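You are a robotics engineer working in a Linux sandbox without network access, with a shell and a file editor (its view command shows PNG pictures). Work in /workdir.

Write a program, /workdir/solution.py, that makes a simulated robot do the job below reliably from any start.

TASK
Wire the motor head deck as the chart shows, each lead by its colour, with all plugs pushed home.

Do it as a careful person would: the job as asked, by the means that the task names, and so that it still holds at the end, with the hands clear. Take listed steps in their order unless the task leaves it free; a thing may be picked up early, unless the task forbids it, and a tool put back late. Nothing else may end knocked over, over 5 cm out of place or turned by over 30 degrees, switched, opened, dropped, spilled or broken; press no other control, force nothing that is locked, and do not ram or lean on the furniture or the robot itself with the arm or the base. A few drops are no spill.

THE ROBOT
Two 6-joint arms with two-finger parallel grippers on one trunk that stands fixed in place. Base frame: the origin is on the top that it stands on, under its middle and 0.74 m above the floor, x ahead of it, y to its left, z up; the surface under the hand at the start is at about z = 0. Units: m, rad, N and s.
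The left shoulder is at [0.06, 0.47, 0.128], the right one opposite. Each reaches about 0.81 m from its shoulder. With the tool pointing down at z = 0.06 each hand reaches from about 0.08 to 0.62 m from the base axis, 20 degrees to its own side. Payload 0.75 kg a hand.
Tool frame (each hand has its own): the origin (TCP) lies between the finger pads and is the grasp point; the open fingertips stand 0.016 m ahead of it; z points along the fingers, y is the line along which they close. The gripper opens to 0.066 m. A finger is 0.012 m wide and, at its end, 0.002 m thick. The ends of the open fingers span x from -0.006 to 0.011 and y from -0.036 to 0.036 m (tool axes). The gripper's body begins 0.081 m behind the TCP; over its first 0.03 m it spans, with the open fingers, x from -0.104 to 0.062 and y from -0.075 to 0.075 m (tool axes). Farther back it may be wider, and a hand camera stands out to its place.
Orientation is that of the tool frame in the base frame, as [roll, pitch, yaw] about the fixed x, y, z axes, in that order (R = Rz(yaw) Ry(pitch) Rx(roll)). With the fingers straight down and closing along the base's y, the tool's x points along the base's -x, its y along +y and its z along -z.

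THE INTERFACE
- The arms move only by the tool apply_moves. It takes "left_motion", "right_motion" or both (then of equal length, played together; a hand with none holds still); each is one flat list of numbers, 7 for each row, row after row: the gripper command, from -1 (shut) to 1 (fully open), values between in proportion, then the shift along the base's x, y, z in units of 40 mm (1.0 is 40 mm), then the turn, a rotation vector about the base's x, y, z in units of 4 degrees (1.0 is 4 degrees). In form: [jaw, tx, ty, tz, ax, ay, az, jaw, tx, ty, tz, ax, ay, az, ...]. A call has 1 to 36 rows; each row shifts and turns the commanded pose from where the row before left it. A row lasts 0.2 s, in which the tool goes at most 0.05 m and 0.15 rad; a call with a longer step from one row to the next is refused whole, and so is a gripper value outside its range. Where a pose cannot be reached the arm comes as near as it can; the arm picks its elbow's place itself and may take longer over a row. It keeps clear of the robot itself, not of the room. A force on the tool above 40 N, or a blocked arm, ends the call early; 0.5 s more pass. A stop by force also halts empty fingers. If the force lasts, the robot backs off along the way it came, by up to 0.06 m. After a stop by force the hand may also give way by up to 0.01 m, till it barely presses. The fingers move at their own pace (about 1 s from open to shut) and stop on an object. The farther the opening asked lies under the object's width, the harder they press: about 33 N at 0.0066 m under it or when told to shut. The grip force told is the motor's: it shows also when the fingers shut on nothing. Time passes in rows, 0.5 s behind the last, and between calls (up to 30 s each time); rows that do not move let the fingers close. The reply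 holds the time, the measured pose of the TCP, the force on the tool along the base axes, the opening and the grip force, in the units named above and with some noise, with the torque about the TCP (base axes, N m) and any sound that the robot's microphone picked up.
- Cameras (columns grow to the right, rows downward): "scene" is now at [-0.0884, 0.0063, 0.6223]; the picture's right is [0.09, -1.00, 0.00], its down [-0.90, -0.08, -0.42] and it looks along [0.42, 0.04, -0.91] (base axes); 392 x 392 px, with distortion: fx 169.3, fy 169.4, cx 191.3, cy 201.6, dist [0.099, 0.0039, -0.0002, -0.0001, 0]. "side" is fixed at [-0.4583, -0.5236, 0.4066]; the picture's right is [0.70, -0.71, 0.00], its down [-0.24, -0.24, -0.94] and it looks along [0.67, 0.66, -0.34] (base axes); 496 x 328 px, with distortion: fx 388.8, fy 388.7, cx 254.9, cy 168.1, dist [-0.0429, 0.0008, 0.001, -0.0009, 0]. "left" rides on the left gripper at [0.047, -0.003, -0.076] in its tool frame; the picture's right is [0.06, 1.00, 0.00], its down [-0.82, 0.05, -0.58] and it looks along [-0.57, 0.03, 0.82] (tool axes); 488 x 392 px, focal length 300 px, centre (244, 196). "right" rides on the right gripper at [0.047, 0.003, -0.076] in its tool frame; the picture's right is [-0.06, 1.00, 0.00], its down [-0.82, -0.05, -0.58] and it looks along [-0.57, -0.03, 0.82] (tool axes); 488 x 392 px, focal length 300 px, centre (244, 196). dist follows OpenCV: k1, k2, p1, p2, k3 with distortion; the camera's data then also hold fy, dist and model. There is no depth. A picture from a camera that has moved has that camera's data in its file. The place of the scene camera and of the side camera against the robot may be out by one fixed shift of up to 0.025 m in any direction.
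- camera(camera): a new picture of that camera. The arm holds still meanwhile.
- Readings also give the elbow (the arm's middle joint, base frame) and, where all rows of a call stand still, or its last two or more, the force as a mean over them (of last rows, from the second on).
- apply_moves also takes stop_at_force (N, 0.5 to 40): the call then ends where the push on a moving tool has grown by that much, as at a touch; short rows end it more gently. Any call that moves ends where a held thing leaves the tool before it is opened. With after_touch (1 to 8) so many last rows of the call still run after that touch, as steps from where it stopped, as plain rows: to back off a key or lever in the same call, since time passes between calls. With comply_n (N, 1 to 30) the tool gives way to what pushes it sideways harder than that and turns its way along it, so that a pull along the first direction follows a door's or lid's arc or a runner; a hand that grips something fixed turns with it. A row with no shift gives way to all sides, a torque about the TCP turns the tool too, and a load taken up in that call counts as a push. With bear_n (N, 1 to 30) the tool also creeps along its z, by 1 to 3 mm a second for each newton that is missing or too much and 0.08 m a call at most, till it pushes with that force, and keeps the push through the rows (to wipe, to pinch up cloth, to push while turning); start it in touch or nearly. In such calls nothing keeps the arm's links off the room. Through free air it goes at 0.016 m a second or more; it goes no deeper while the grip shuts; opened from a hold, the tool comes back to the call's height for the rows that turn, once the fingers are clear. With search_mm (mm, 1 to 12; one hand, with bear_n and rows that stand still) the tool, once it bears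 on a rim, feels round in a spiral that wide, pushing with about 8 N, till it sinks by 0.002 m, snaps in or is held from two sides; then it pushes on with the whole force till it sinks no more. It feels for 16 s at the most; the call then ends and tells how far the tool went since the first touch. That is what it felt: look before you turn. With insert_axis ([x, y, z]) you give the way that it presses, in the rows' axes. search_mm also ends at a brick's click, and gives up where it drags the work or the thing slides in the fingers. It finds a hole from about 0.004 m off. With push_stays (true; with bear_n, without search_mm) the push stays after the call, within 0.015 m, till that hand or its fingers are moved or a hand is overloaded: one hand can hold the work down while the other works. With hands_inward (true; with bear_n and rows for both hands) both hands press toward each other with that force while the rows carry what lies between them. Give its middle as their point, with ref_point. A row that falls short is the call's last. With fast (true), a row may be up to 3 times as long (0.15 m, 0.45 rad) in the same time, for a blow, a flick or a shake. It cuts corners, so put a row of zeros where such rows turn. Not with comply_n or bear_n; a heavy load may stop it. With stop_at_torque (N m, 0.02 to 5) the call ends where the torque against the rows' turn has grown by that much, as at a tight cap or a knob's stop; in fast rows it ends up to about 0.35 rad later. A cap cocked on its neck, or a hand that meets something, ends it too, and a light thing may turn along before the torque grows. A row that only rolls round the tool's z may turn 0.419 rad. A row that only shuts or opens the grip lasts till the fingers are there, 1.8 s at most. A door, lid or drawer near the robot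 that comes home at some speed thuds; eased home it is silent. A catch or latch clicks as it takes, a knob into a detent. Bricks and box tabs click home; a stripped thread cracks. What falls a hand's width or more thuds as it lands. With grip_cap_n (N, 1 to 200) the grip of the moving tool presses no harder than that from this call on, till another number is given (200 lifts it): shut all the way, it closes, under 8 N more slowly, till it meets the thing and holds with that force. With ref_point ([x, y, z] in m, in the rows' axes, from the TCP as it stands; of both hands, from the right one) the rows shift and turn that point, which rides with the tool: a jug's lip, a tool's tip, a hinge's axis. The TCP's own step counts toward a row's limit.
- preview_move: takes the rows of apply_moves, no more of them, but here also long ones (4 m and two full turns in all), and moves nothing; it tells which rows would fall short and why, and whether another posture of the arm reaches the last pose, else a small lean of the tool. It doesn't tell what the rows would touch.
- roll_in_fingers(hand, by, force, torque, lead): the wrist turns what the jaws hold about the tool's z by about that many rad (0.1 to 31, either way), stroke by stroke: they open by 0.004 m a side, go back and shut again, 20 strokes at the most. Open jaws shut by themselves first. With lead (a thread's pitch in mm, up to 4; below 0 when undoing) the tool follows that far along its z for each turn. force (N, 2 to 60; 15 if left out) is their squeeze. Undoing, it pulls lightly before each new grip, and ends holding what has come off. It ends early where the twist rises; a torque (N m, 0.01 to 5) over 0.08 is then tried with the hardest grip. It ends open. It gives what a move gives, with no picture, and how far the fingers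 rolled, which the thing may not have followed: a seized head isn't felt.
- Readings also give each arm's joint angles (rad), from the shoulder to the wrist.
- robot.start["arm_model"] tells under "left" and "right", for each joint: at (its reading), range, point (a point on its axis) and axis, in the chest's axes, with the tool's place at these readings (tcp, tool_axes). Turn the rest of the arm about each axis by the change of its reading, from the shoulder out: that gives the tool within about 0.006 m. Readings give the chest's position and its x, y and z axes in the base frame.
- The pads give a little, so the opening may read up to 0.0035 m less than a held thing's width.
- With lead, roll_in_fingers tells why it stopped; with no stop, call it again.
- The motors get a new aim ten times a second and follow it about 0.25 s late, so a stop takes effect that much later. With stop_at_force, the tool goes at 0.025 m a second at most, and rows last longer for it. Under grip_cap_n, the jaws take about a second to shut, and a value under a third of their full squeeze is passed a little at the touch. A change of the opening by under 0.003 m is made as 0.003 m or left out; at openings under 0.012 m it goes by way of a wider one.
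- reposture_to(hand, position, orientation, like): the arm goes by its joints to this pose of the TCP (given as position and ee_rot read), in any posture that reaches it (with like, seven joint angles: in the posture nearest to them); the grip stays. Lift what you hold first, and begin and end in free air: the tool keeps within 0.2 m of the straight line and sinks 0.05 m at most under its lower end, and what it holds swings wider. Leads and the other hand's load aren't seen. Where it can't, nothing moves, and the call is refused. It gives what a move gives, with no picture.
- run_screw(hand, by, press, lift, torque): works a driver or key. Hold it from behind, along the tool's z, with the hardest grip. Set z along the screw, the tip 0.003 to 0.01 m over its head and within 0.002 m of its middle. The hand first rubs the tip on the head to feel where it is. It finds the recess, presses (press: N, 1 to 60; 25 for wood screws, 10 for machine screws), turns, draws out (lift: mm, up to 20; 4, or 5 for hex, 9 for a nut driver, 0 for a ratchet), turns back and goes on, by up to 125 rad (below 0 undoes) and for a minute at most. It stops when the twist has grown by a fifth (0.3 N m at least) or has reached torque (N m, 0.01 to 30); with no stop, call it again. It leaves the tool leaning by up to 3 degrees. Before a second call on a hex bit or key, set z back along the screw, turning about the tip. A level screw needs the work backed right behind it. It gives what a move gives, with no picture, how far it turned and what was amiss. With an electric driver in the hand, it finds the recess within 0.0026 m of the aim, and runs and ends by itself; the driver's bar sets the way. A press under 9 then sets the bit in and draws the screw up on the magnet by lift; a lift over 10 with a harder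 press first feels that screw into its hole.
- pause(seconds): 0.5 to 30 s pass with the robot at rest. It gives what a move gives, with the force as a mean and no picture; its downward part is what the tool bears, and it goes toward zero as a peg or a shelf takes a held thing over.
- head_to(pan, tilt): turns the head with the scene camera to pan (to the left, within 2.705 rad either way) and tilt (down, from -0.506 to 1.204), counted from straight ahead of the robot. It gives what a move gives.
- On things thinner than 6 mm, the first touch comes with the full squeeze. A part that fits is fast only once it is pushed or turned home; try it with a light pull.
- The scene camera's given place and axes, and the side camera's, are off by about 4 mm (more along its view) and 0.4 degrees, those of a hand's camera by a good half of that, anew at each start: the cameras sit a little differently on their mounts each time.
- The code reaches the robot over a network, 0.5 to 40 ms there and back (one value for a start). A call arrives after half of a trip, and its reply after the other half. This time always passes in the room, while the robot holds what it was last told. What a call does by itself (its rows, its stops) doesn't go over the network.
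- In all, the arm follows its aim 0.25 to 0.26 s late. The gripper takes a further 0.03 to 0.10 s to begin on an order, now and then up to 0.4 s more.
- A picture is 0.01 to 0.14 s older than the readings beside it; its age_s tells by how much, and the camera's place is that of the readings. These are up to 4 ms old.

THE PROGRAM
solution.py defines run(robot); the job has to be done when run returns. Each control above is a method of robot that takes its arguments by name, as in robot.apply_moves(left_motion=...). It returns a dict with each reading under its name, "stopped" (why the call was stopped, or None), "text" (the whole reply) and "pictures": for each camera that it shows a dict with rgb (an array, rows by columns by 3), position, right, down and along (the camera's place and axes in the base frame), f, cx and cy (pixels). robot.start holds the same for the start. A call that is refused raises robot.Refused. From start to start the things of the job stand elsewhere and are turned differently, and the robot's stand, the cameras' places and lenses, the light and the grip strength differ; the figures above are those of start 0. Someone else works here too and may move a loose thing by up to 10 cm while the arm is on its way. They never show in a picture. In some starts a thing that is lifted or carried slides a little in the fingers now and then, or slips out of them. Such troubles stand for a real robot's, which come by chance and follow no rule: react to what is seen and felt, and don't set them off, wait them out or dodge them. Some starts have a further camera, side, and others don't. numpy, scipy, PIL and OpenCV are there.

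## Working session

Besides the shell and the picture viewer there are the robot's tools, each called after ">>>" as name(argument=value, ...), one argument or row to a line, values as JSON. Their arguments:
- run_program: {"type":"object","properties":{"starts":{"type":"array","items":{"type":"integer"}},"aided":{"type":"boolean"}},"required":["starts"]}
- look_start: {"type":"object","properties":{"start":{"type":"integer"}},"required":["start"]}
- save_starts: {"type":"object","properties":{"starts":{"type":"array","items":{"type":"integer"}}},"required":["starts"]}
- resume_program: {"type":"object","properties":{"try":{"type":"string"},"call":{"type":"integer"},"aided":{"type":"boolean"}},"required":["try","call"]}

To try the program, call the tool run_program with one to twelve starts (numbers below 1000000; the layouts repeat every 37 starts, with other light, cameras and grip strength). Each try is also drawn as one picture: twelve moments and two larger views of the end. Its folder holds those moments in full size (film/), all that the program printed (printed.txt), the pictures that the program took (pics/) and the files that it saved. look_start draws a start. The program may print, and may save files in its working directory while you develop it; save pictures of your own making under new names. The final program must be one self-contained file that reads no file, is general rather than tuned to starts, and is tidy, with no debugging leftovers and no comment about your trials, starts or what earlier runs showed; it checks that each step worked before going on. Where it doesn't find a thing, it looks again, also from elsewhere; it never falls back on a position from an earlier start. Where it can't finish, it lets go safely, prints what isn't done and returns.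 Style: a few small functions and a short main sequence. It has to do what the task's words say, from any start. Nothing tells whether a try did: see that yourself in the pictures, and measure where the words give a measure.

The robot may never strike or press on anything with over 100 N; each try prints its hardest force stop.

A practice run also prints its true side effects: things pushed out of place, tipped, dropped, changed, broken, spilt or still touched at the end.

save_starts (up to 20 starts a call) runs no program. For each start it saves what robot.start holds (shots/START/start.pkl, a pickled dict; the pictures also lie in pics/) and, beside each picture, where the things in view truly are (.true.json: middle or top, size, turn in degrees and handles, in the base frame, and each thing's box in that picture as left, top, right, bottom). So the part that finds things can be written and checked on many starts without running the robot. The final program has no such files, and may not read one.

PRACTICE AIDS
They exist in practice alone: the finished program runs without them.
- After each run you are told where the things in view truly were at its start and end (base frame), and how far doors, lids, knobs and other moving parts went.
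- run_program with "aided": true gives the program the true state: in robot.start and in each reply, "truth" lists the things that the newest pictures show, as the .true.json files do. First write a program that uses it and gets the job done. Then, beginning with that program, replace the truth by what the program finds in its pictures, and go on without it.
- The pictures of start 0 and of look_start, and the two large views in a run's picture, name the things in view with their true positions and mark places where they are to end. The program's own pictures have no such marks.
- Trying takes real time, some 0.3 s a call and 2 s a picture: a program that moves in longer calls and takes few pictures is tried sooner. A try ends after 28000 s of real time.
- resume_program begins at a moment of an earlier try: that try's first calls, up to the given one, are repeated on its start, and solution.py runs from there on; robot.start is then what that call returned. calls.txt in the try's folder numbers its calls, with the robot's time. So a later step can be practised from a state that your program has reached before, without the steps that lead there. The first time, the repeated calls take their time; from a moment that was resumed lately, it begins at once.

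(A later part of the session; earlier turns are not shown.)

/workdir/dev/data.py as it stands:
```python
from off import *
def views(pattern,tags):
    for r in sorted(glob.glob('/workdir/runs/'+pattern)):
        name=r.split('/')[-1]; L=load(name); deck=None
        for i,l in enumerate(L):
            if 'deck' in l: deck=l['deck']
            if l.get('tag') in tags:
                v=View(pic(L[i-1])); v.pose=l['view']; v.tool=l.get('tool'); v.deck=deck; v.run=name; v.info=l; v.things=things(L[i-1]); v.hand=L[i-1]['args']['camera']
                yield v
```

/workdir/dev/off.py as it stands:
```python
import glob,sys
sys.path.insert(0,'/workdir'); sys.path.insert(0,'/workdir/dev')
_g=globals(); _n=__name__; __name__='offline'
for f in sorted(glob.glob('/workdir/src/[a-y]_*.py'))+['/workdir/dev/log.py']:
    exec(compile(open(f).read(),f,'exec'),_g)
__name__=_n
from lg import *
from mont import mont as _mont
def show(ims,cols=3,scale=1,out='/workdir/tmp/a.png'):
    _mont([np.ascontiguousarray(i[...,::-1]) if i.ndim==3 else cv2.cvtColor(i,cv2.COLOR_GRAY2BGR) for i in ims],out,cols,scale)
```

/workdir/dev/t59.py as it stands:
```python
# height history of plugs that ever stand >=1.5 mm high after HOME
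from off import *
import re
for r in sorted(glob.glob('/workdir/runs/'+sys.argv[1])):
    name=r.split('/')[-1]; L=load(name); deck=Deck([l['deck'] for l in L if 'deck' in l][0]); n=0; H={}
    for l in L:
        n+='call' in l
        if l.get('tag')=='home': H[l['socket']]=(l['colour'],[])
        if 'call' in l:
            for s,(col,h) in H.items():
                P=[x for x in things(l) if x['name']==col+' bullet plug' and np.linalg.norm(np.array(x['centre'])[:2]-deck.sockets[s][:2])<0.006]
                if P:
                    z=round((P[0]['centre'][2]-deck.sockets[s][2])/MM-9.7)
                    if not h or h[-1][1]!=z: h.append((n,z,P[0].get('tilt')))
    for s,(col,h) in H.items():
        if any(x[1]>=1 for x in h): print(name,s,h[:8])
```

>>> run_program(
  starts=[0,1,2,3,6,21,22,23,7,9],
  aided=true,
)

```text
start 0: the program ran to its end; ended at 882 s after 627 calls; force stops 0; side effects: none; picture: runs/037_start0/film.png
truly, at the start (base frame, m): brown lead middle [0.376, 0.249, 0.002]; brown bullet plug middle [0.283, 0.264, 0.006], turned -101.0 degrees; brown bullet plug middle [0.297, 0.227, 0.006], turned -101.0 degrees; black lead middle [0.302, -0.116, 0.009]; black bullet plug middle [0.207, -0.13, 0.006], turned -76.0 degrees; black bullet plug middle [0.234, -0.158, 0.006], turned -76.0 degrees; blue lead middle [0.183, 0.203, 0.01]; blue bullet plug middle [0.082, 0.234, 0.006], turned -105.0 degrees; blue bullet plug middle [0.093, 0.196, 0.006], turned -105.0 degrees; green lead middle [0.286, 0.391, 0.002]; green bullet plug middle [0.204, 0.445, 0.006], turned -114.0 degrees; green bullet plug middle [0.208, 0.406, 0.006], turned -114.0 degrees; red lead middle [0.19, -0.198, 0.002]; red bullet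 plug middle [0.089, -0.157, 0.006], turned -103.0 degrees; red bullet plug middle [0.1, -0.195, 0.006], turned -103.0 degrees; white lead middle [0.148, -0.273, 0.002]
truly, at the end (base frame, m): brown lead middle [0.195, 0.081, 0.071]; brown bullet plug middle [0.198, 0.154, 0.05], turned -106.0 degrees; brown bullet plug middle [0.138, 0.067, 0.054], turned -48.0 degrees; black lead middle [0.169, 0.0, 0.056]; black bullet plug middle [0.208, -0.005, 0.05], turned -77.0 degrees; black bullet plug middle [0.138, 0.033, 0.054], turned -18.0 degrees; blue lead middle [0.193, 0.058, 0.076]; blue bullet plug middle [0.198, 0.122, 0.05], turned -86.0 degrees; blue bullet plug middle [0.208, -0.039, 0.05], turned 32.0 degrees; green lead middle [0.231, 0.091, 0.115]; green bullet plug middle [0.27, 0.138, 0.064], turned -96.0 degrees; green bullet plug middle [0.198, 0.09, 0.05], turned 62.0 degrees; red lead middle [0.289, 0.083, 0.064]; red bullet plug middle [0.254, -0.005, 0.05], turned -71.0 degrees; red bullet plug middle [0.27, 0.106, 0.064], turned -16.0 degrees; white lead middle [0.285, 0.058, 0.083]
chart moved [10. -4.  0.]
Done: every plug has snapped home as the chart shows.
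wall 1717 cpu 38

start 1: the program ran to its end; ended at 1111 s after 831 calls; force stops 0; side effects: none; picture: runs/037_start1/film.png
truly, at the start (base frame, m): brown lead middle [0.319, 0.269, 0.002]; brown bullet plug middle [0.222, 0.266, 0.006], turned -86.0 degrees; brown bullet plug middle [0.245, 0.234, 0.006], turned -86.0 degrees; black lead middle [0.243, -0.133, 0.003]; black bullet plug middle [0.16, -0.08, 0.006], turned -114.0 degrees; black bullet plug middle [0.164, -0.119, 0.006], turned -114.0 degrees; blue lead middle [0.289, 0.441, 0.006]; blue bullet plug middle [0.199, 0.385, 0.006], turned -55.0 degrees; blue bullet plug middle [0.235, 0.369, 0.006], turned -55.0 degrees; green lead middle [0.366, 0.439, 0.002]; green bullet plug middle [0.297, 0.509, 0.006], turned -126.0 degrees; green bullet plug middle [0.293, 0.47, 0.006], turned -126.0 degrees; red lead middle [0.313, -0.148, 0.002]; red bullet plug middle [0.212, -0.189, 0.006], turned -59.0 degrees; red bullet plug middle [0.246, -0.209, 0.006], turned -60.0 degrees; white lead middle [0.247, -0.3, 0.002]
truly, at the end (base frame, m): brown lead middle [0.248, 0.154, 0.071]; brown bullet plug middle [0.298, 0.204, 0.05], turned -88.0 degrees; brown bullet plug middle [0.238, 0.117, 0.054], turned -1.0 degrees; black lead middle [0.269, 0.047, 0.055]; black bullet plug middle [0.308, 0.045, 0.05], turned 56.0 degrees; black bullet plug middle [0.238, 0.083, 0.054], turned -17.0 degrees; blue lead middle [0.329, 0.087, 0.053]; blue bullet plug middle [0.308, 0.011, 0.05], turned 167.0 degrees; blue bullet plug middle [0.298, 0.172, 0.05], turned -84.0 degrees; green lead middle [0.345, 0.147, 0.107]; green bullet plug middle [0.37, 0.188, 0.064], turned -102.0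 degrees; green bullet plug middle [0.298, 0.14, 0.05], turned 75.0 degrees; red lead middle [0.389, 0.134, 0.076]; red bullet plug middle [0.354, 0.045, 0.05], turned 142.0 degrees; red bullet plug middle [0.37, 0.156, 0.064], turned -158.0 degrees; white lead middle [0.381, 0.109, 0.085]
The red lead needs another try: the plug does not sit in the fingers as needed.
The red lead needs another try: the plug does not sit in the fingers as needed.
chart moved [ -78. -217.   29.]
Done: every plug has snapped home as the chart shows.
wall 2233 cpu 44

start 2: the program ran to its end; ended at 953 s after 696 calls; force stops 0; side effects: none; picture: runs/037_start2/film.png
truly, at the start (base frame, m): brown lead middle [0.31, 0.202, 0.002]; brown bullet plug middle [0.213, 0.222, 0.006], turned -93.0 degrees; brown bullet plug middle [0.231, 0.188, 0.006], turned -93.0 degrees; black lead middle [0.238, -0.143, 0.002]; black bullet plug middle [0.143, -0.11, 0.006], turned -90.0 degrees; black bullet plug middle [0.163, -0.144, 0.006], turned -90.0 degrees; blue lead middle [0.453, 0.25, 0.002]; blue bullet plug middle [0.365, 0.314, 0.006], turned -118.0 degrees; blue bullet plug middle [0.367, 0.274, 0.006], turned -118.0 degrees; green lead middle [0.263, 0.337, 0.002]; green bullet plug middle [0.175, 0.291, 0.006], turned -54.0 degrees; green bullet plug middle [0.212, 0.276, 0.006], turned -54.0 degrees; red lead middle [0.242, -0.349, 0.002]; red bullet plug middle [0.168, -0.268, 0.006], turned -129.0 degrees; red bullet plug middle [0.162, -0.307, 0.006], turned -129.0 degrees; white lead middle [0.431, -0.315, 0.002]
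truly, at the end (base frame, m): brown lead middle [0.241, 0.05, 0.057]; brown bullet plug middle [0.298, 0.104, 0.05], turned -86.0 degrees; brown bullet plug middle [0.238, 0.017, 0.054], turned -49.0 degrees; black lead middle [0.249, -0.039, 0.049]; black bullet plug middle [0.308, -0.055, 0.05], turned 49.0 degrees; black bullet plug middle [0.238, -0.017, 0.054], turned 159.0 degrees; blue lead middle [0.29, -0.013, 0.055]; blue bullet plug middle [0.308, -0.089, 0.05], turned 54.0 degrees; blue bullet plug middle [0.298, 0.072, 0.05], turned -78.0 degrees; green lead middle [0.344, 0.101, 0.084]; green bullet plug middle [0.298, 0.04, 0.05], turned -154.0 degrees; green bullet plug middle [0.37, 0.088, 0.064], turned -100.0 degrees; red lead middle [0.336, 0.027, 0.099]; red bullet plug middle [0.37, 0.056, 0.064], turned 89.0 degrees; red bullet plug middle [0.354, -0.055, 0.05], turned -74.0 degrees; white lead middle [0.37, -0.01, 0.063]
The blue lead needs another try: the plug does not sit in the fingers as needed.
chart moved [-0.  2.  0.]
Done: every plug has snapped home as the chart shows.
wall 1978 cpu 39

start 3: the program ran to its end; ended at 1000 s after 702 calls; force stops 0; side effects: none; picture: runs/037_start3/film.png
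truly, at the start (base frame, m): brown lead middle [0.276, 0.13, 0.002]; brown bullet plug middle [0.183, 0.162, 0.006], turned -101.0 degrees; brown bullet plug middle [0.196, 0.124, 0.006], turned -101.0 degrees; black lead middle [0.24, -0.264, 0.002]; black bullet plug middle [0.15, -0.224, 0.006], turned -105.0 degrees; black bullet plug middle [0.161, -0.262, 0.006], turned -105.0 degrees; blue lead middle [0.202, 0.157, 0.003]; blue bullet plug middle [0.11, 0.162, 0.006], turned -112.0 degrees; blue bullet plug middle [0.115, 0.123, 0.006], turned -112.0 degrees; green lead middle [0.273, 0.304, 0.002]; green bullet plug middle [0.179, 0.334, 0.006], turned -98.0 degrees; green bullet plug middle [0.194, 0.297, 0.006], turned -98.0 degrees; red lead middle [0.385, -0.331, 0.002]; red bullet plug middle [0.277, -0.319, 0.006], turned -88.0 degrees; red bullet plug middle [0.298, -0.352, 0.006], turned -88.0 degrees; white lead middle [0.364, -0.491, 0.002]
truly, at the end (base frame, m): brown lead middle [0.231, 0.002, 0.069]; brown bullet plug middle [0.248, 0.054, 0.05], turned -134.0 degrees; brown bullet plug middle [0.188, -0.033, 0.054], turned -136.0 degrees; black lead middle [0.212, -0.079, 0.068]; black bullet plug middle [0.188, -0.067, 0.054], turned 154.0 degrees; black bullet plug middle [0.258, -0.105, 0.05], turned 51.0 degrees; blue lead middle [0.267, -0.043, 0.054]; blue bullet plug middle [0.248, 0.022, 0.05], turned -107.0 degrees; blue bullet plug middle [0.258, -0.139, 0.05], turned 176.0 degrees; green lead middle [0.295, 0.051, 0.088]; green bullet plug middle [0.248, -0.01, 0.05], turned -161.0 degrees; green bullet plug middle [0.32, 0.038, 0.064], turned -98.0 degrees; red lead middle [0.338, -0.015, 0.066]; red bullet plug middle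 [0.304, -0.105, 0.05], turned -73.0 degrees; red bullet plug middle [0.32, 0.006, 0.064], turned -88.0 degrees; white lead middle [0.286, -0.053, 0.078]
The brown lead needs another try: the plug was not made out in the fingers.
chart moved [-1. -0. -2.]
Done: every plug has snapped home as the chart shows.
wall 1979 cpu 40

start 6: the program ran to its end; ended at 982 s after 699 calls; force stops 1, the hardest at 43 N; side effects: none; picture: runs/037_start6/film.png
truly, at the start (base frame, m): brown lead middle [0.271, 0.239, 0.004]; brown bullet plug middle [0.175, 0.244, 0.006], turned -87.0 degrees; brown bullet plug middle [0.194, 0.214, 0.006], turned -84.0 degrees; black lead middle [0.207, -0.141, 0.003]; black bullet plug middle [0.132, -0.073, 0.006], turned -124.0 degrees; black bullet plug middle [0.133, -0.115, 0.006], turned -123.0 degrees; blue lead middle [0.309, 0.288, 0.003]; blue bullet plug middle [0.201, 0.313, 0.006], turned -95.0 degrees; blue bullet plug middle [0.222, 0.281, 0.006], turned -99.0 degrees; green lead middle [0.377, 0.324, 0.002]; green bullet plug middle [0.292, 0.374, 0.006], turned -112.0 degrees; green bullet plug middle [0.297, 0.335, 0.006], turned -111.0 degrees; red lead middle [0.25, -0.19, 0.003]; red bullet plug middle [0.141, -0.192, 0.006], turned -81.0 degrees; red bullet plug middle [0.166, -0.222, 0.006], turned -81.0 degrees; white lead middle [0.384, -0.243, 0.002]
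truly, at the end (base frame, m): brown lead middle [0.262, 0.087, 0.061]; brown bullet plug middle [0.298, 0.104, 0.05], turned -86.0 degrees; brown bullet plug middle [0.238, 0.017, 0.054], turned -47.0 degrees; black lead middle [0.265, -0.045, 0.055]; black bullet plug middle [0.238, -0.017, 0.054], turned -31.0 degrees; black bullet plug middle [0.308, -0.055, 0.05], turned -52.0 degrees; blue lead middle [0.305, -0.041, 0.067]; blue bullet plug middle [0.298, 0.072, 0.05], turned 91.0 degrees; blue bullet plug middle [0.308, -0.089, 0.05], turned -15.0 degrees; green lead middle [0.331, 0.037, 0.094]; green bullet plug middle [0.37, 0.088, 0.064], turned -100.0 degrees; green bullet plug middle [0.298, 0.04, 0.05], turned 24.0 degrees; red lead middle [0.362, -0.035, 0.083]; red bullet plug middle [0.354, -0.055, 0.05], turned 103.0 degrees; red bullet plug middle [0.37, 0.056, 0.064], turned 9.0 degrees; white lead middle [0.343, -0.063, 0.067]
The red lead needs another try: the right arm was stopped on its way.
chart moved [ -52. -220.   27.]
Done: every plug has snapped home as the chart shows.
wall 2162 cpu 41

start 21: the program ran to its end; ended at 915 s after 675 calls; force stops 0; side effects: none; picture: runs/037_start21/film.png
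truly, at the start (base frame, m): brown lead middle [0.166, 0.189, 0.002]; brown bullet plug middle [0.071, 0.16, 0.006], turned -65.0 degrees; brown bullet plug middle [0.103, 0.139, 0.006], turned -64.0 degrees; black lead middle [0.329, -0.205, 0.002]; black bullet plug middle [0.231, -0.197, 0.006], turned -85.0 degrees; black bullet plug middle [0.253, -0.229, 0.006], turned -85.0 degrees; blue lead middle [0.171, 0.232, 0.003]; blue bullet plug middle [0.065, 0.26, 0.006], turned -97.0 degrees; blue bullet plug middle [0.083, 0.223, 0.006], turned -97.0 degrees; green lead middle [0.164, 0.3, 0.002]; green bullet plug middle [0.074, 0.341, 0.006], turned -105.0 degrees; green bullet plug middle [0.085, 0.303, 0.006], turned -105.0 degrees; red lead middle [0.188, -0.228, 0.002]; red bullet plug middle [0.082, -0.214, 0.006], turned -64.0 degrees; red bullet plug middle [0.115, -0.236, 0.006], turned -64.0 degrees; white lead middle [0.139, -0.325, 0.002]
truly, at the end (base frame, m): brown lead middle [0.187, 0.059, 0.07]; brown bullet plug middle [0.198, 0.104, 0.05], turned -129.0 degrees; brown bullet plug middle [0.138, 0.017, 0.054], turned -52.0 degrees; black lead middle [0.157, -0.054, 0.056]; black bullet plug middle [0.208, -0.055, 0.05], turned -47.0 degrees; black bullet plug middle [0.138, -0.017, 0.054], turned -28.0 degrees; blue lead middle [0.201, 0.011, 0.067]; blue bullet plug middle [0.208, -0.089, 0.05], turned 164.0 degrees; blue bullet plug middle [0.198, 0.072, 0.05], turned -81.0 degrees; green lead middle [0.246, 0.097, 0.084]; green bullet plug middle [0.198, 0.04, 0.05], turned -157.0 degrees; green bullet plug middle [0.27, 0.088, 0.064], turned -101.0 degrees; red lead middle [0.298, 0.014, 0.076]; red bullet plug middle [0.27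, 0.056, 0.064], turned -92.0 degrees; red bullet plug middle [0.254, -0.055, 0.05], turned -74.0 degrees; white lead middle [0.28, 0.006, 0.084]
The white lead needs another try: the fingers met something beside it.
chart moved [ 3. -0.  5.]
Done: every plug has snapped home as the chart shows.
wall 1778 cpu 39

start 22: the program ran to its end; ended at 982 s after 719 calls; force stops 0; side effects: none; picture: runs/037_start22/film.png
truly, at the start (base frame, m): brown lead middle [0.284, 0.214, 0.002]; brown bullet plug middle [0.187, 0.196, 0.006], turned -71.0 degrees; brown bullet plug middle [0.217, 0.171, 0.006], turned -71.0 degrees; black lead middle [0.362, -0.233, 0.002]; black bullet plug middle [0.282, -0.175, 0.006], turned -116.0 degrees; black bullet plug middle [0.285, -0.215, 0.006], turned -116.0 degrees; blue lead middle [0.291, 0.302, 0.002]; blue bullet plug middle [0.185, 0.304, 0.006], turned -84.0 degrees; blue bullet plug middle [0.203, 0.275, 0.006], turned -83.0 degrees; green lead middle [0.279, 0.352, 0.003]; green bullet plug middle [0.186, 0.385, 0.006], turned -104.0 degrees; green bullet plug middle [0.199, 0.349, 0.006], turned -100.0 degrees; red lead middle [0.266, -0.216, 0.003]; red bullet plug middle [0.179, -0.168, 0.006], turned -72.0 degrees; red bullet plug middle [0.209, -0.194, 0.006], turned -72.0 degrees; white lead middle [0.237, -0.266, 0.002]
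truly, at the end (base frame, m): brown lead middle [0.287, 0.035, 0.065]; brown bullet plug middle [0.238, 0.017, 0.054], turned 132.0 degrees; brown bullet plug middle [0.298, 0.104, 0.05], turned -87.0 degrees; black lead middle [0.265, -0.041, 0.057]; black bullet plug middle [0.308, -0.055, 0.05], turned -51.0 degrees; black bullet plug middle [0.238, -0.017, 0.054], turned 148.0 degrees; blue lead middle [0.328, -0.017, 0.056]; blue bullet plug middle [0.308, -0.089, 0.05], turned 155.0 degrees; blue bullet plug middle [0.298, 0.072, 0.05], turned -82.0 degrees; green lead middle [0.336, 0.042, 0.116]; green bullet plug middle [0.37, 0.088, 0.064], turned -100.0 degrees; green bullet plug middle [0.298, 0.04, 0.05], turned 68.0 degrees; red lead middle [0.399, 0.005, 0.074]; red bullet plug middle [0.37, 0.056, 0.064], turned -88.0 degrees; red bullet plug middle [0.354, -0.055, 0.05], turned -72.0 degrees; white lead middle [0.377, 0.008, 0.087]
chart moved [0. 0. 0.]
Done: every plug has snapped home as the chart shows.
wall 1954 cpu 39

start 23: the program ran to its end; ended at 2270 s after 1751 calls; force stops 0; side effects: none; picture: runs/037_start23/film.png
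truly, at the start (base frame, m): brown lead middle [0.307, 0.214, 0.003]; brown bullet plug middle [0.221, 0.226, 0.006], turned -111.0 degrees; brown bullet plug middle [0.228, 0.187, 0.006], turned -111.0 degrees; black lead middle [0.318, -0.168, 0.002]; black bullet plug middle [0.218, -0.161, 0.006], turned -76.0 degrees; black bullet plug middle [0.245, -0.189, 0.006], turned -76.0 degrees; blue lead middle [0.377, 0.255, 0.002]; blue bullet plug middle [0.281, 0.306, 0.006], turned -110.0 degrees; blue bullet plug middle [0.288, 0.268, 0.006], turned -110.0 degrees; green lead middle [0.244, 0.34, 0.002]; green bullet plug middle [0.164, 0.381, 0.006], turned -125.0 degrees; green bullet plug middle [0.161, 0.341, 0.006], turned -125.0 degrees; red lead middle [0.248, -0.219, 0.002]; red bullet plug middle [0.139, -0.224, 0.006], turned -79.0 degrees; red bullet plug middle [0.165, -0.254, 0.006], turned -79.0 degrees; white lead middle [0.334, -0.355, 0.002]
truly, at the end (base frame, m): brown lead middle [0.265, 0.047, 0.074]; brown bullet plug middle [0.298, 0.104, 0.05], turned -87.0 degrees; brown bullet plug middle [0.238, 0.017, 0.054], turned 40.0 degrees; black lead middle [0.274, -0.018, 0.074]; black bullet plug middle [0.308, -0.055, 0.05], turned -50.0 degrees; black bullet plug middle [0.238, -0.017, 0.054], turned -29.0 degrees; blue lead middle [0.223, -0.007, 0.05]; blue bullet plug middle [0.242, 0.061, 0.02], turned -48.0 degrees; blue bullet plug middle [0.199, -0.005, 0.024], turned -2.0 degrees; green lead middle [0.324, 0.075, 0.073]; green bullet plug middle [0.37, 0.088, 0.064], turned -99.0 degrees; green bullet plug middle [0.298, 0.04, 0.05], turned -151.0 degrees; red lead middle [0.375, -0.013, 0.078]; red bullet plug middle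 [0.37, 0.056, 0.064], turned 180.0 degrees; red bullet plug middle [0.354, -0.055, 0.05], turned -74.0 degrees; white lead middle [0.39, 0.001, 0.082]
The blue lead needs another try: it was not where it had been.
The blue lead needs another try: it was not where it had been.
The blue lead needs another try: it was not where it had been.
The blue lead needs another try: it was not where it had been.
The blue lead needs another try: it was not where it had been.
The blue lead needs another try: it was not where it had been.
The blue lead needs another try: it was not where it had been.
The blue lead needs another try: it was not where it had been.
The blue lead needs another try: it was not where it had been.
The blue lead needs another try: it was not where it had been.
The blue lead needs another try: it was not where it had been.
The blue lead needs another try: it was not where it had been.
The blue lead needs another try: it was not where it had been.
The blue lead needs another try: it was not where it had been.
The blue lead needs another try: it was not where it had been.
The blue lead needs another try: it was not where it had been.
The blue lead needs another try: it was not where it had been.
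The blue lead needs another try: it was not where it had been.
The blue lead needs another try: it was not where it had been.
The blue lead needs another try: it was not where it had been.
The blue lead needs another try: it was not where it had been.
Not done: no plug is home in MAINS N, BOARD N.
wall 3233 cpu 361

start 7: the program ran to its end; ended at 1106 s after 792 calls; force stops 0; side effects: none; picture: runs/037_start7/film.png
truly, at the start (base frame, m): brown lead middle [0.353, 0.184, 0.002]; brown bullet plug middle [0.255, 0.194, 0.006], turned -87.0 degrees; brown bullet plug middle [0.277, 0.161, 0.006], turned -87.0 degrees; black lead middle [0.437, -0.221, 0.002]; black bullet plug middle [0.345, -0.183, 0.006], turned -103.0 degrees; black bullet plug middle [0.357, -0.221, 0.006], turned -103.0 degrees; blue lead middle [0.328, 0.312, 0.002]; blue bullet plug middle [0.219, 0.312, 0.006], turned -82.0 degrees; blue bullet plug middle [0.244, 0.281, 0.006], turned -82.0 degrees; green lead middle [0.373, 0.442, 0.002]; green bullet plug middle [0.275, 0.429, 0.006], turned -74.0 degrees; green bullet plug middle [0.303, 0.402, 0.006], turned -74.0 degrees; red lead middle [0.217, -0.162, 0.002]; red bullet plug middle [0.108, -0.155, 0.006], turned -85.0 degrees; red bullet plug middle [0.131, -0.188, 0.006], turned -85.0 degrees; white lead middle [0.284, -0.245, 0.002]
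truly, at the end (base frame, m): brown lead middle [0.244, 0.052, 0.064]; brown bullet plug middle [0.298, 0.104, 0.05], turned -96.0 degrees; brown bullet plug middle [0.238, 0.017, 0.054], turned -48.0 degrees; black lead middle [0.276, -0.05, 0.072]; black bullet plug middle [0.308, -0.055, 0.05], turned -68.0 degrees; black bullet plug middle [0.238, -0.017, 0.054], turned -111.0 degrees; blue lead middle [0.345, -0.004, 0.09]; blue bullet plug middle [0.308, -0.089, 0.05], turned 164.0 degrees; blue bullet plug middle [0.298, 0.072, 0.05], turned -79.0 degrees; green lead middle [0.343, 0.096, 0.092]; green bullet plug middle [0.298, 0.04, 0.05], turned 160.0 degrees; green bullet plug middle [0.37, 0.088, 0.064], turned -100.0 degrees; red lead middle [0.369, -0.016, 0.075]; red bullet plug middle [0.37, 0.056, 0.064], turned -161.0 degrees; red bullet plug middle [0.354, -0.055, 0.05], turned -74.0 degrees; white lead middle [0.392, -0.001, 0.082]
The black lead needs another try: the plug was not made out in the fingers.
The black lead needs another try: the fingers did not get it alone.
chart moved [3. 3. 2.]
Done: every plug has snapped home as the chart shows.
wall 2214 cpu 44

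start 9: the program ran to its end; ended at 881 s after 633 calls; force stops 0; side effects: none; picture: runs/037_start9/film.png
truly, at the start (base frame, m): brown lead middle [0.18, 0.18, 0.002]; brown bullet plug middle [0.093, 0.221, 0.006], turned -113.0 degrees; brown bullet plug middle [0.098, 0.182, 0.006], turned -113.0 degrees; black lead middle [0.118, -0.184, 0.002]; black bullet plug middle [0.022, -0.163, 0.006], turned -93.0 degrees; black bullet plug middle [0.04, -0.198, 0.006], turned -93.0 degrees; blue lead middle [0.182, 0.264, 0.002]; blue bullet plug middle [0.093, 0.327, 0.006], turned -117.0 degrees; blue bullet plug middle [0.096, 0.287, 0.006], turned -117.0 degrees; green lead middle [0.301, 0.356, 0.002]; green bullet plug middle [0.206, 0.384, 0.006], turned -98.0 degrees; green bullet plug middle [0.222, 0.348, 0.006], turned -98.0 degrees; red lead middle [0.359, -0.296, 0.002]; red bullet plug middle [0.254, -0.268, 0.006], turned -97.0 degrees; red bullet plug middle [0.27, -0.304, 0.006], turned -97.0 degrees; white lead middle [0.319, -0.396, 0.002]
truly, at the end (base frame, m): brown lead middle [0.168, 0.071, 0.06]; brown bullet plug middle [0.198, 0.104, 0.052], turned 133.0 degrees; brown bullet plug middle [0.138, 0.017, 0.054], turned 38.0 degrees; black lead middle [0.148, -0.014, 0.067]; black bullet plug middle [0.208, -0.055, 0.05], turned 50.0 degrees; black bullet plug middle [0.138, -0.017, 0.054], turned 70.0 degrees; blue lead middle [0.207, 0.014, 0.071]; blue bullet plug middle [0.198, 0.072, 0.05], turned -81.0 degrees; blue bullet plug middle [0.208, -0.089, 0.05], turned -104.0 degrees; green lead middle [0.259, 0.052, 0.104]; green bullet plug middle [0.27, 0.088, 0.064], turned -101.0 degrees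; green bullet plug middle [0.198, 0.04, 0.05], turned 23.0 degrees; red lead middle [0.283, 0.042, 0.08]; red bullet plug middle [0.254, -0.055, 0.05], turned -74.0 degrees; red bullet plug middle [0.27, 0.056, 0.064], turned -80.0 degrees; white lead middle [0.264, 0.01, 0.084]
chart moved [ 7. -2.  2.]
Done: every plug has snapped home as the chart shows.
wall 1789 cpu 38
```

```bash
cd /workdir/dev; python3 t59.py '037*'; for r in ../runs/037*; do echo == $r; grep -e TROUBLE -e FAILED -e '!' -e unplug -e detour $r/notes.txt | grep -v "\[('heard', 'snap')\]$" | cut -c1-170 | head -6; done; python3 - <<'E'
from data import *
ims=[]
for r in ('037_start1','037_start6'):
    for v in views(r,['chart']): ims.append(v.rgb)
for r in ('037_start1','037_start6','037_start23'):
    F=sorted(glob.glob('/workdir/runs/'+r+'/film/*.png'))
    for f in (F[0],F[-1]): ims.append(cv2.resize(cv2.imread(f)[...,::-1],(488,392)))
show(ims,4,0.8)
E
grep -n -e ===== -e TROUBLE -e HOME -e survey -e shift ../runs/037_start23/notes.txt | sed -n 1,40p | cut -c1-170
```

```text
037_start9 MAINS L [(109, 2, 0)]
== ../runs/037_start0
== ../runs/037_start1
 418.7 #309 TROUBLE the plug does not sit in the fingers as needed
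 562.6 #433 TROUBLE the plug does not sit in the fingers as needed
 704.4 #544 FAILED (array([300., 172.,  58.]), -84.0, 6)
== ../runs/037_start2
 619.8 #455 FAILED (array([313., -98.,  64.]), 24.0, 10)
 638.2 #467 TROUBLE the plug does not sit in the fingers as needed
== ../runs/037_start21
 761.1 #548    !  [('right hand out of reach, approached as far as the arm can', "row 2 (row 2: the arm would meet the robot's body; short by 0.004 m and 0.0 rad)")]
 763.3 #550 TROUBLE the fingers met something beside it
== ../runs/037_start22
 660.9 #489 FAILED (array([303., -89.,  64.]), 154.0, 1)
== ../runs/037_start23
 411.0 #293 TROUBLE it was not where it had been
 476.8 #348 TROUBLE it was not where it had been
 528.2 #389 TROUBLE it was not where it had been
 597.2 #444 TROUBLE it was not where it had been
 667.7 #499 TROUBLE it was not where it had been
 719.4 #540 TROUBLE it was not where it had been
== ../runs/037_start3
 368.2 #260 FAILED (array([170., -16.,  62.]), 9.0, 46)
 393.6 #276 TROUBLE the plug was not made out in the fingers
== ../runs/037_start6
 439.3 #316 unplug [0.98 0.73 0.91] 9.9
 444.0 #322    !  [('heard', 'pop')]
 448.2 #323    ! stopped in row 19 (right hand): the force on the tool passed its limit at 43 N (the readings are from after th []
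 457.1 #327 TROUBLE the right arm was stopped on its way
== ../runs/037_start7
 343.3 #246 FAILED (array([230., -27.,  68.]), 20.0, 9)
 363.4 #260 TROUBLE the plug was not made out in the fingers
 388.4 #281 TROUBLE the fingers did not get it alone
 405.0 #290 unplug [4.07 0.18 2.42] 9.9
 407.2 #293    !  [('heard', 'pop')]
 467.3 #333 unplug [-0.08 -1.54 -2.97] 9.9
== ../runs/037_start9
21: 100.6 #68 ===== black BOARD L misses 0
22: 100.6 #68 survey black [(0.89, [-118.0, -158.0], -169, 0.0), (0.87, [-91.0, -187.0], -167, 0.37)]
35: 154.7 #105 HOME (array([308., -55.,  50.]), -49.0, 2)
37: 161.7 #110 ===== black SWITCH OUT misses 0
38: 161.7 #110 survey black [(0.88, [19.0, -207.0], -94, 0.0)]
53: 220.1 #147 HOME (array([238., -18.,  54.]), -29.0, 2)
55: 228.6 #154 ===== brown MAINS L misses 0
56: 228.6 #154 survey brown [(0.94, [-116.0, 225.0], 161, 0.0), (0.94, [-109.0, 186.0], 161, 0.0)]
70: 281.8 #193 HOME (array([298., 104.,  50.]), -87.0, 1)
72: 287.4 #198 ===== brown SWITCH IN misses 0
73: 287.4 #198 survey brown [(0.87, [-76.0, 159.0], -109, 0.0)]
88: 340.0 #235 HOME (array([238.,  17.,  54.]), 39.0, 1)
90: 347.6 #240 ===== blue MAINS N misses 0
91: 347.6 #240 survey blue []
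92: 349.1 #242 survey blue []
93: 350.6 #244 survey blue []
94: 352.6 #246 survey blue []
95: 354.6 #248 survey blue []
96: 357.4 #250 survey blue []
97: 360.1 #252 survey blue []
98: 363.3 #254 survey blue []
99: 363.3 #254 survey blue []
100: 366.0 #256 survey blue []
101: 367.5 #258 survey blue []
102: 369.7 #260 survey blue []
103: 371.9 #262 survey blue []
104: 374.9 #264 survey blue []
105: 377.7 #266 survey blue []
106: 381.0 #268 survey blue []
107: 411.0 #293 TROUBLE it was not where it had been
109: 412.7 #295 ===== blue MAINS N misses 1
110: 412.7 #295 survey blue []
111: 414.2 #297 survey blue []
112: 415.6 #299 survey blue []
113: 417.6 #301 survey blue []
114: 419.6 #303 survey blue []
115: 422.5 #305 survey blue []
116: 425.1 #307 survey blue []
117: 428.4 #309 survey blue []
118: 428.4 #309 survey blue []
```

View /workdir/tmp/a.png

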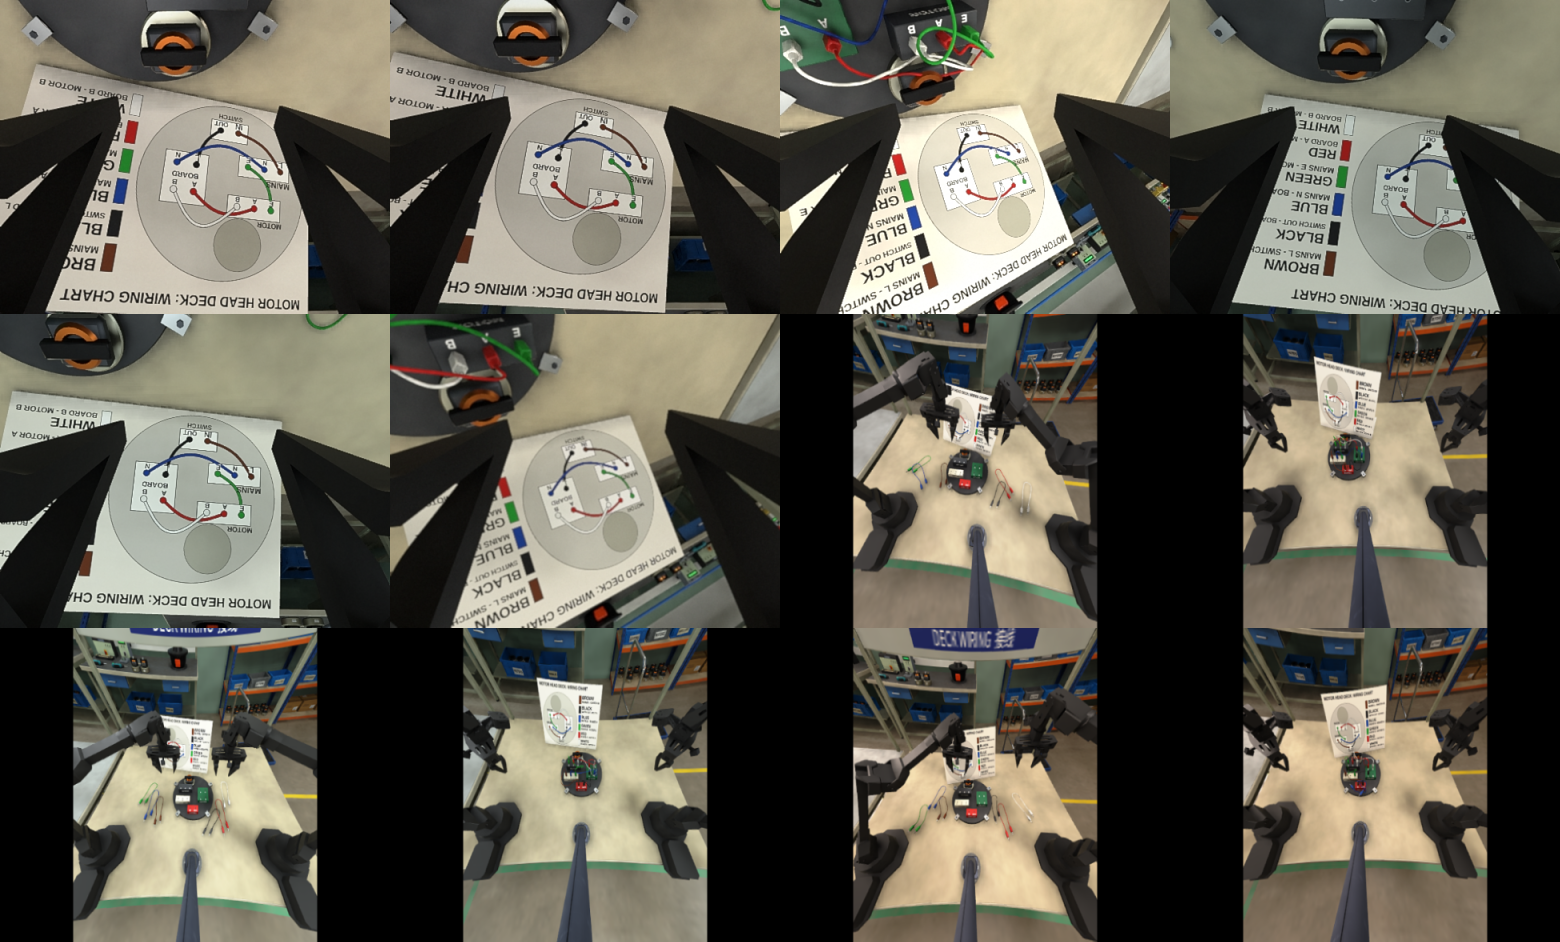

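```bash
cd /workdir; ls; wc -l src/*.py; ls runs | tail -30
```

```text
__pycache__
build.sh
dev
mont.py
pics
runs
shots
solution.py
src
src_v1
src_v2
src_v3
src_v4
src_v5
src_v6
start0
tmp
   93 src/a_kin.py
  155 src/b_arm.py
  159 src/c_deck.py
   69 src/d_cal.py
   86 src/d_room.py
  158 src/e_see.py
   51 src/e_t_chart.py
  203 src/f_pick.py
  205 src/g_plug.py
   94 src/h_job.py
 1273 total
029_start15
029_start16
029_start17
029_start18
029_start19
029_start20
030_start12
030_start15
030_start16
030_start17
030_start19
030_start4
030_start7
030_start9
031_start9
032_start7
033_start16
034_start9
035_start7
036_start16
037_start0
037_start1
037_start2
037_start21
037_start22
037_start23
037_start3
037_start6
037_start7
037_start9
```

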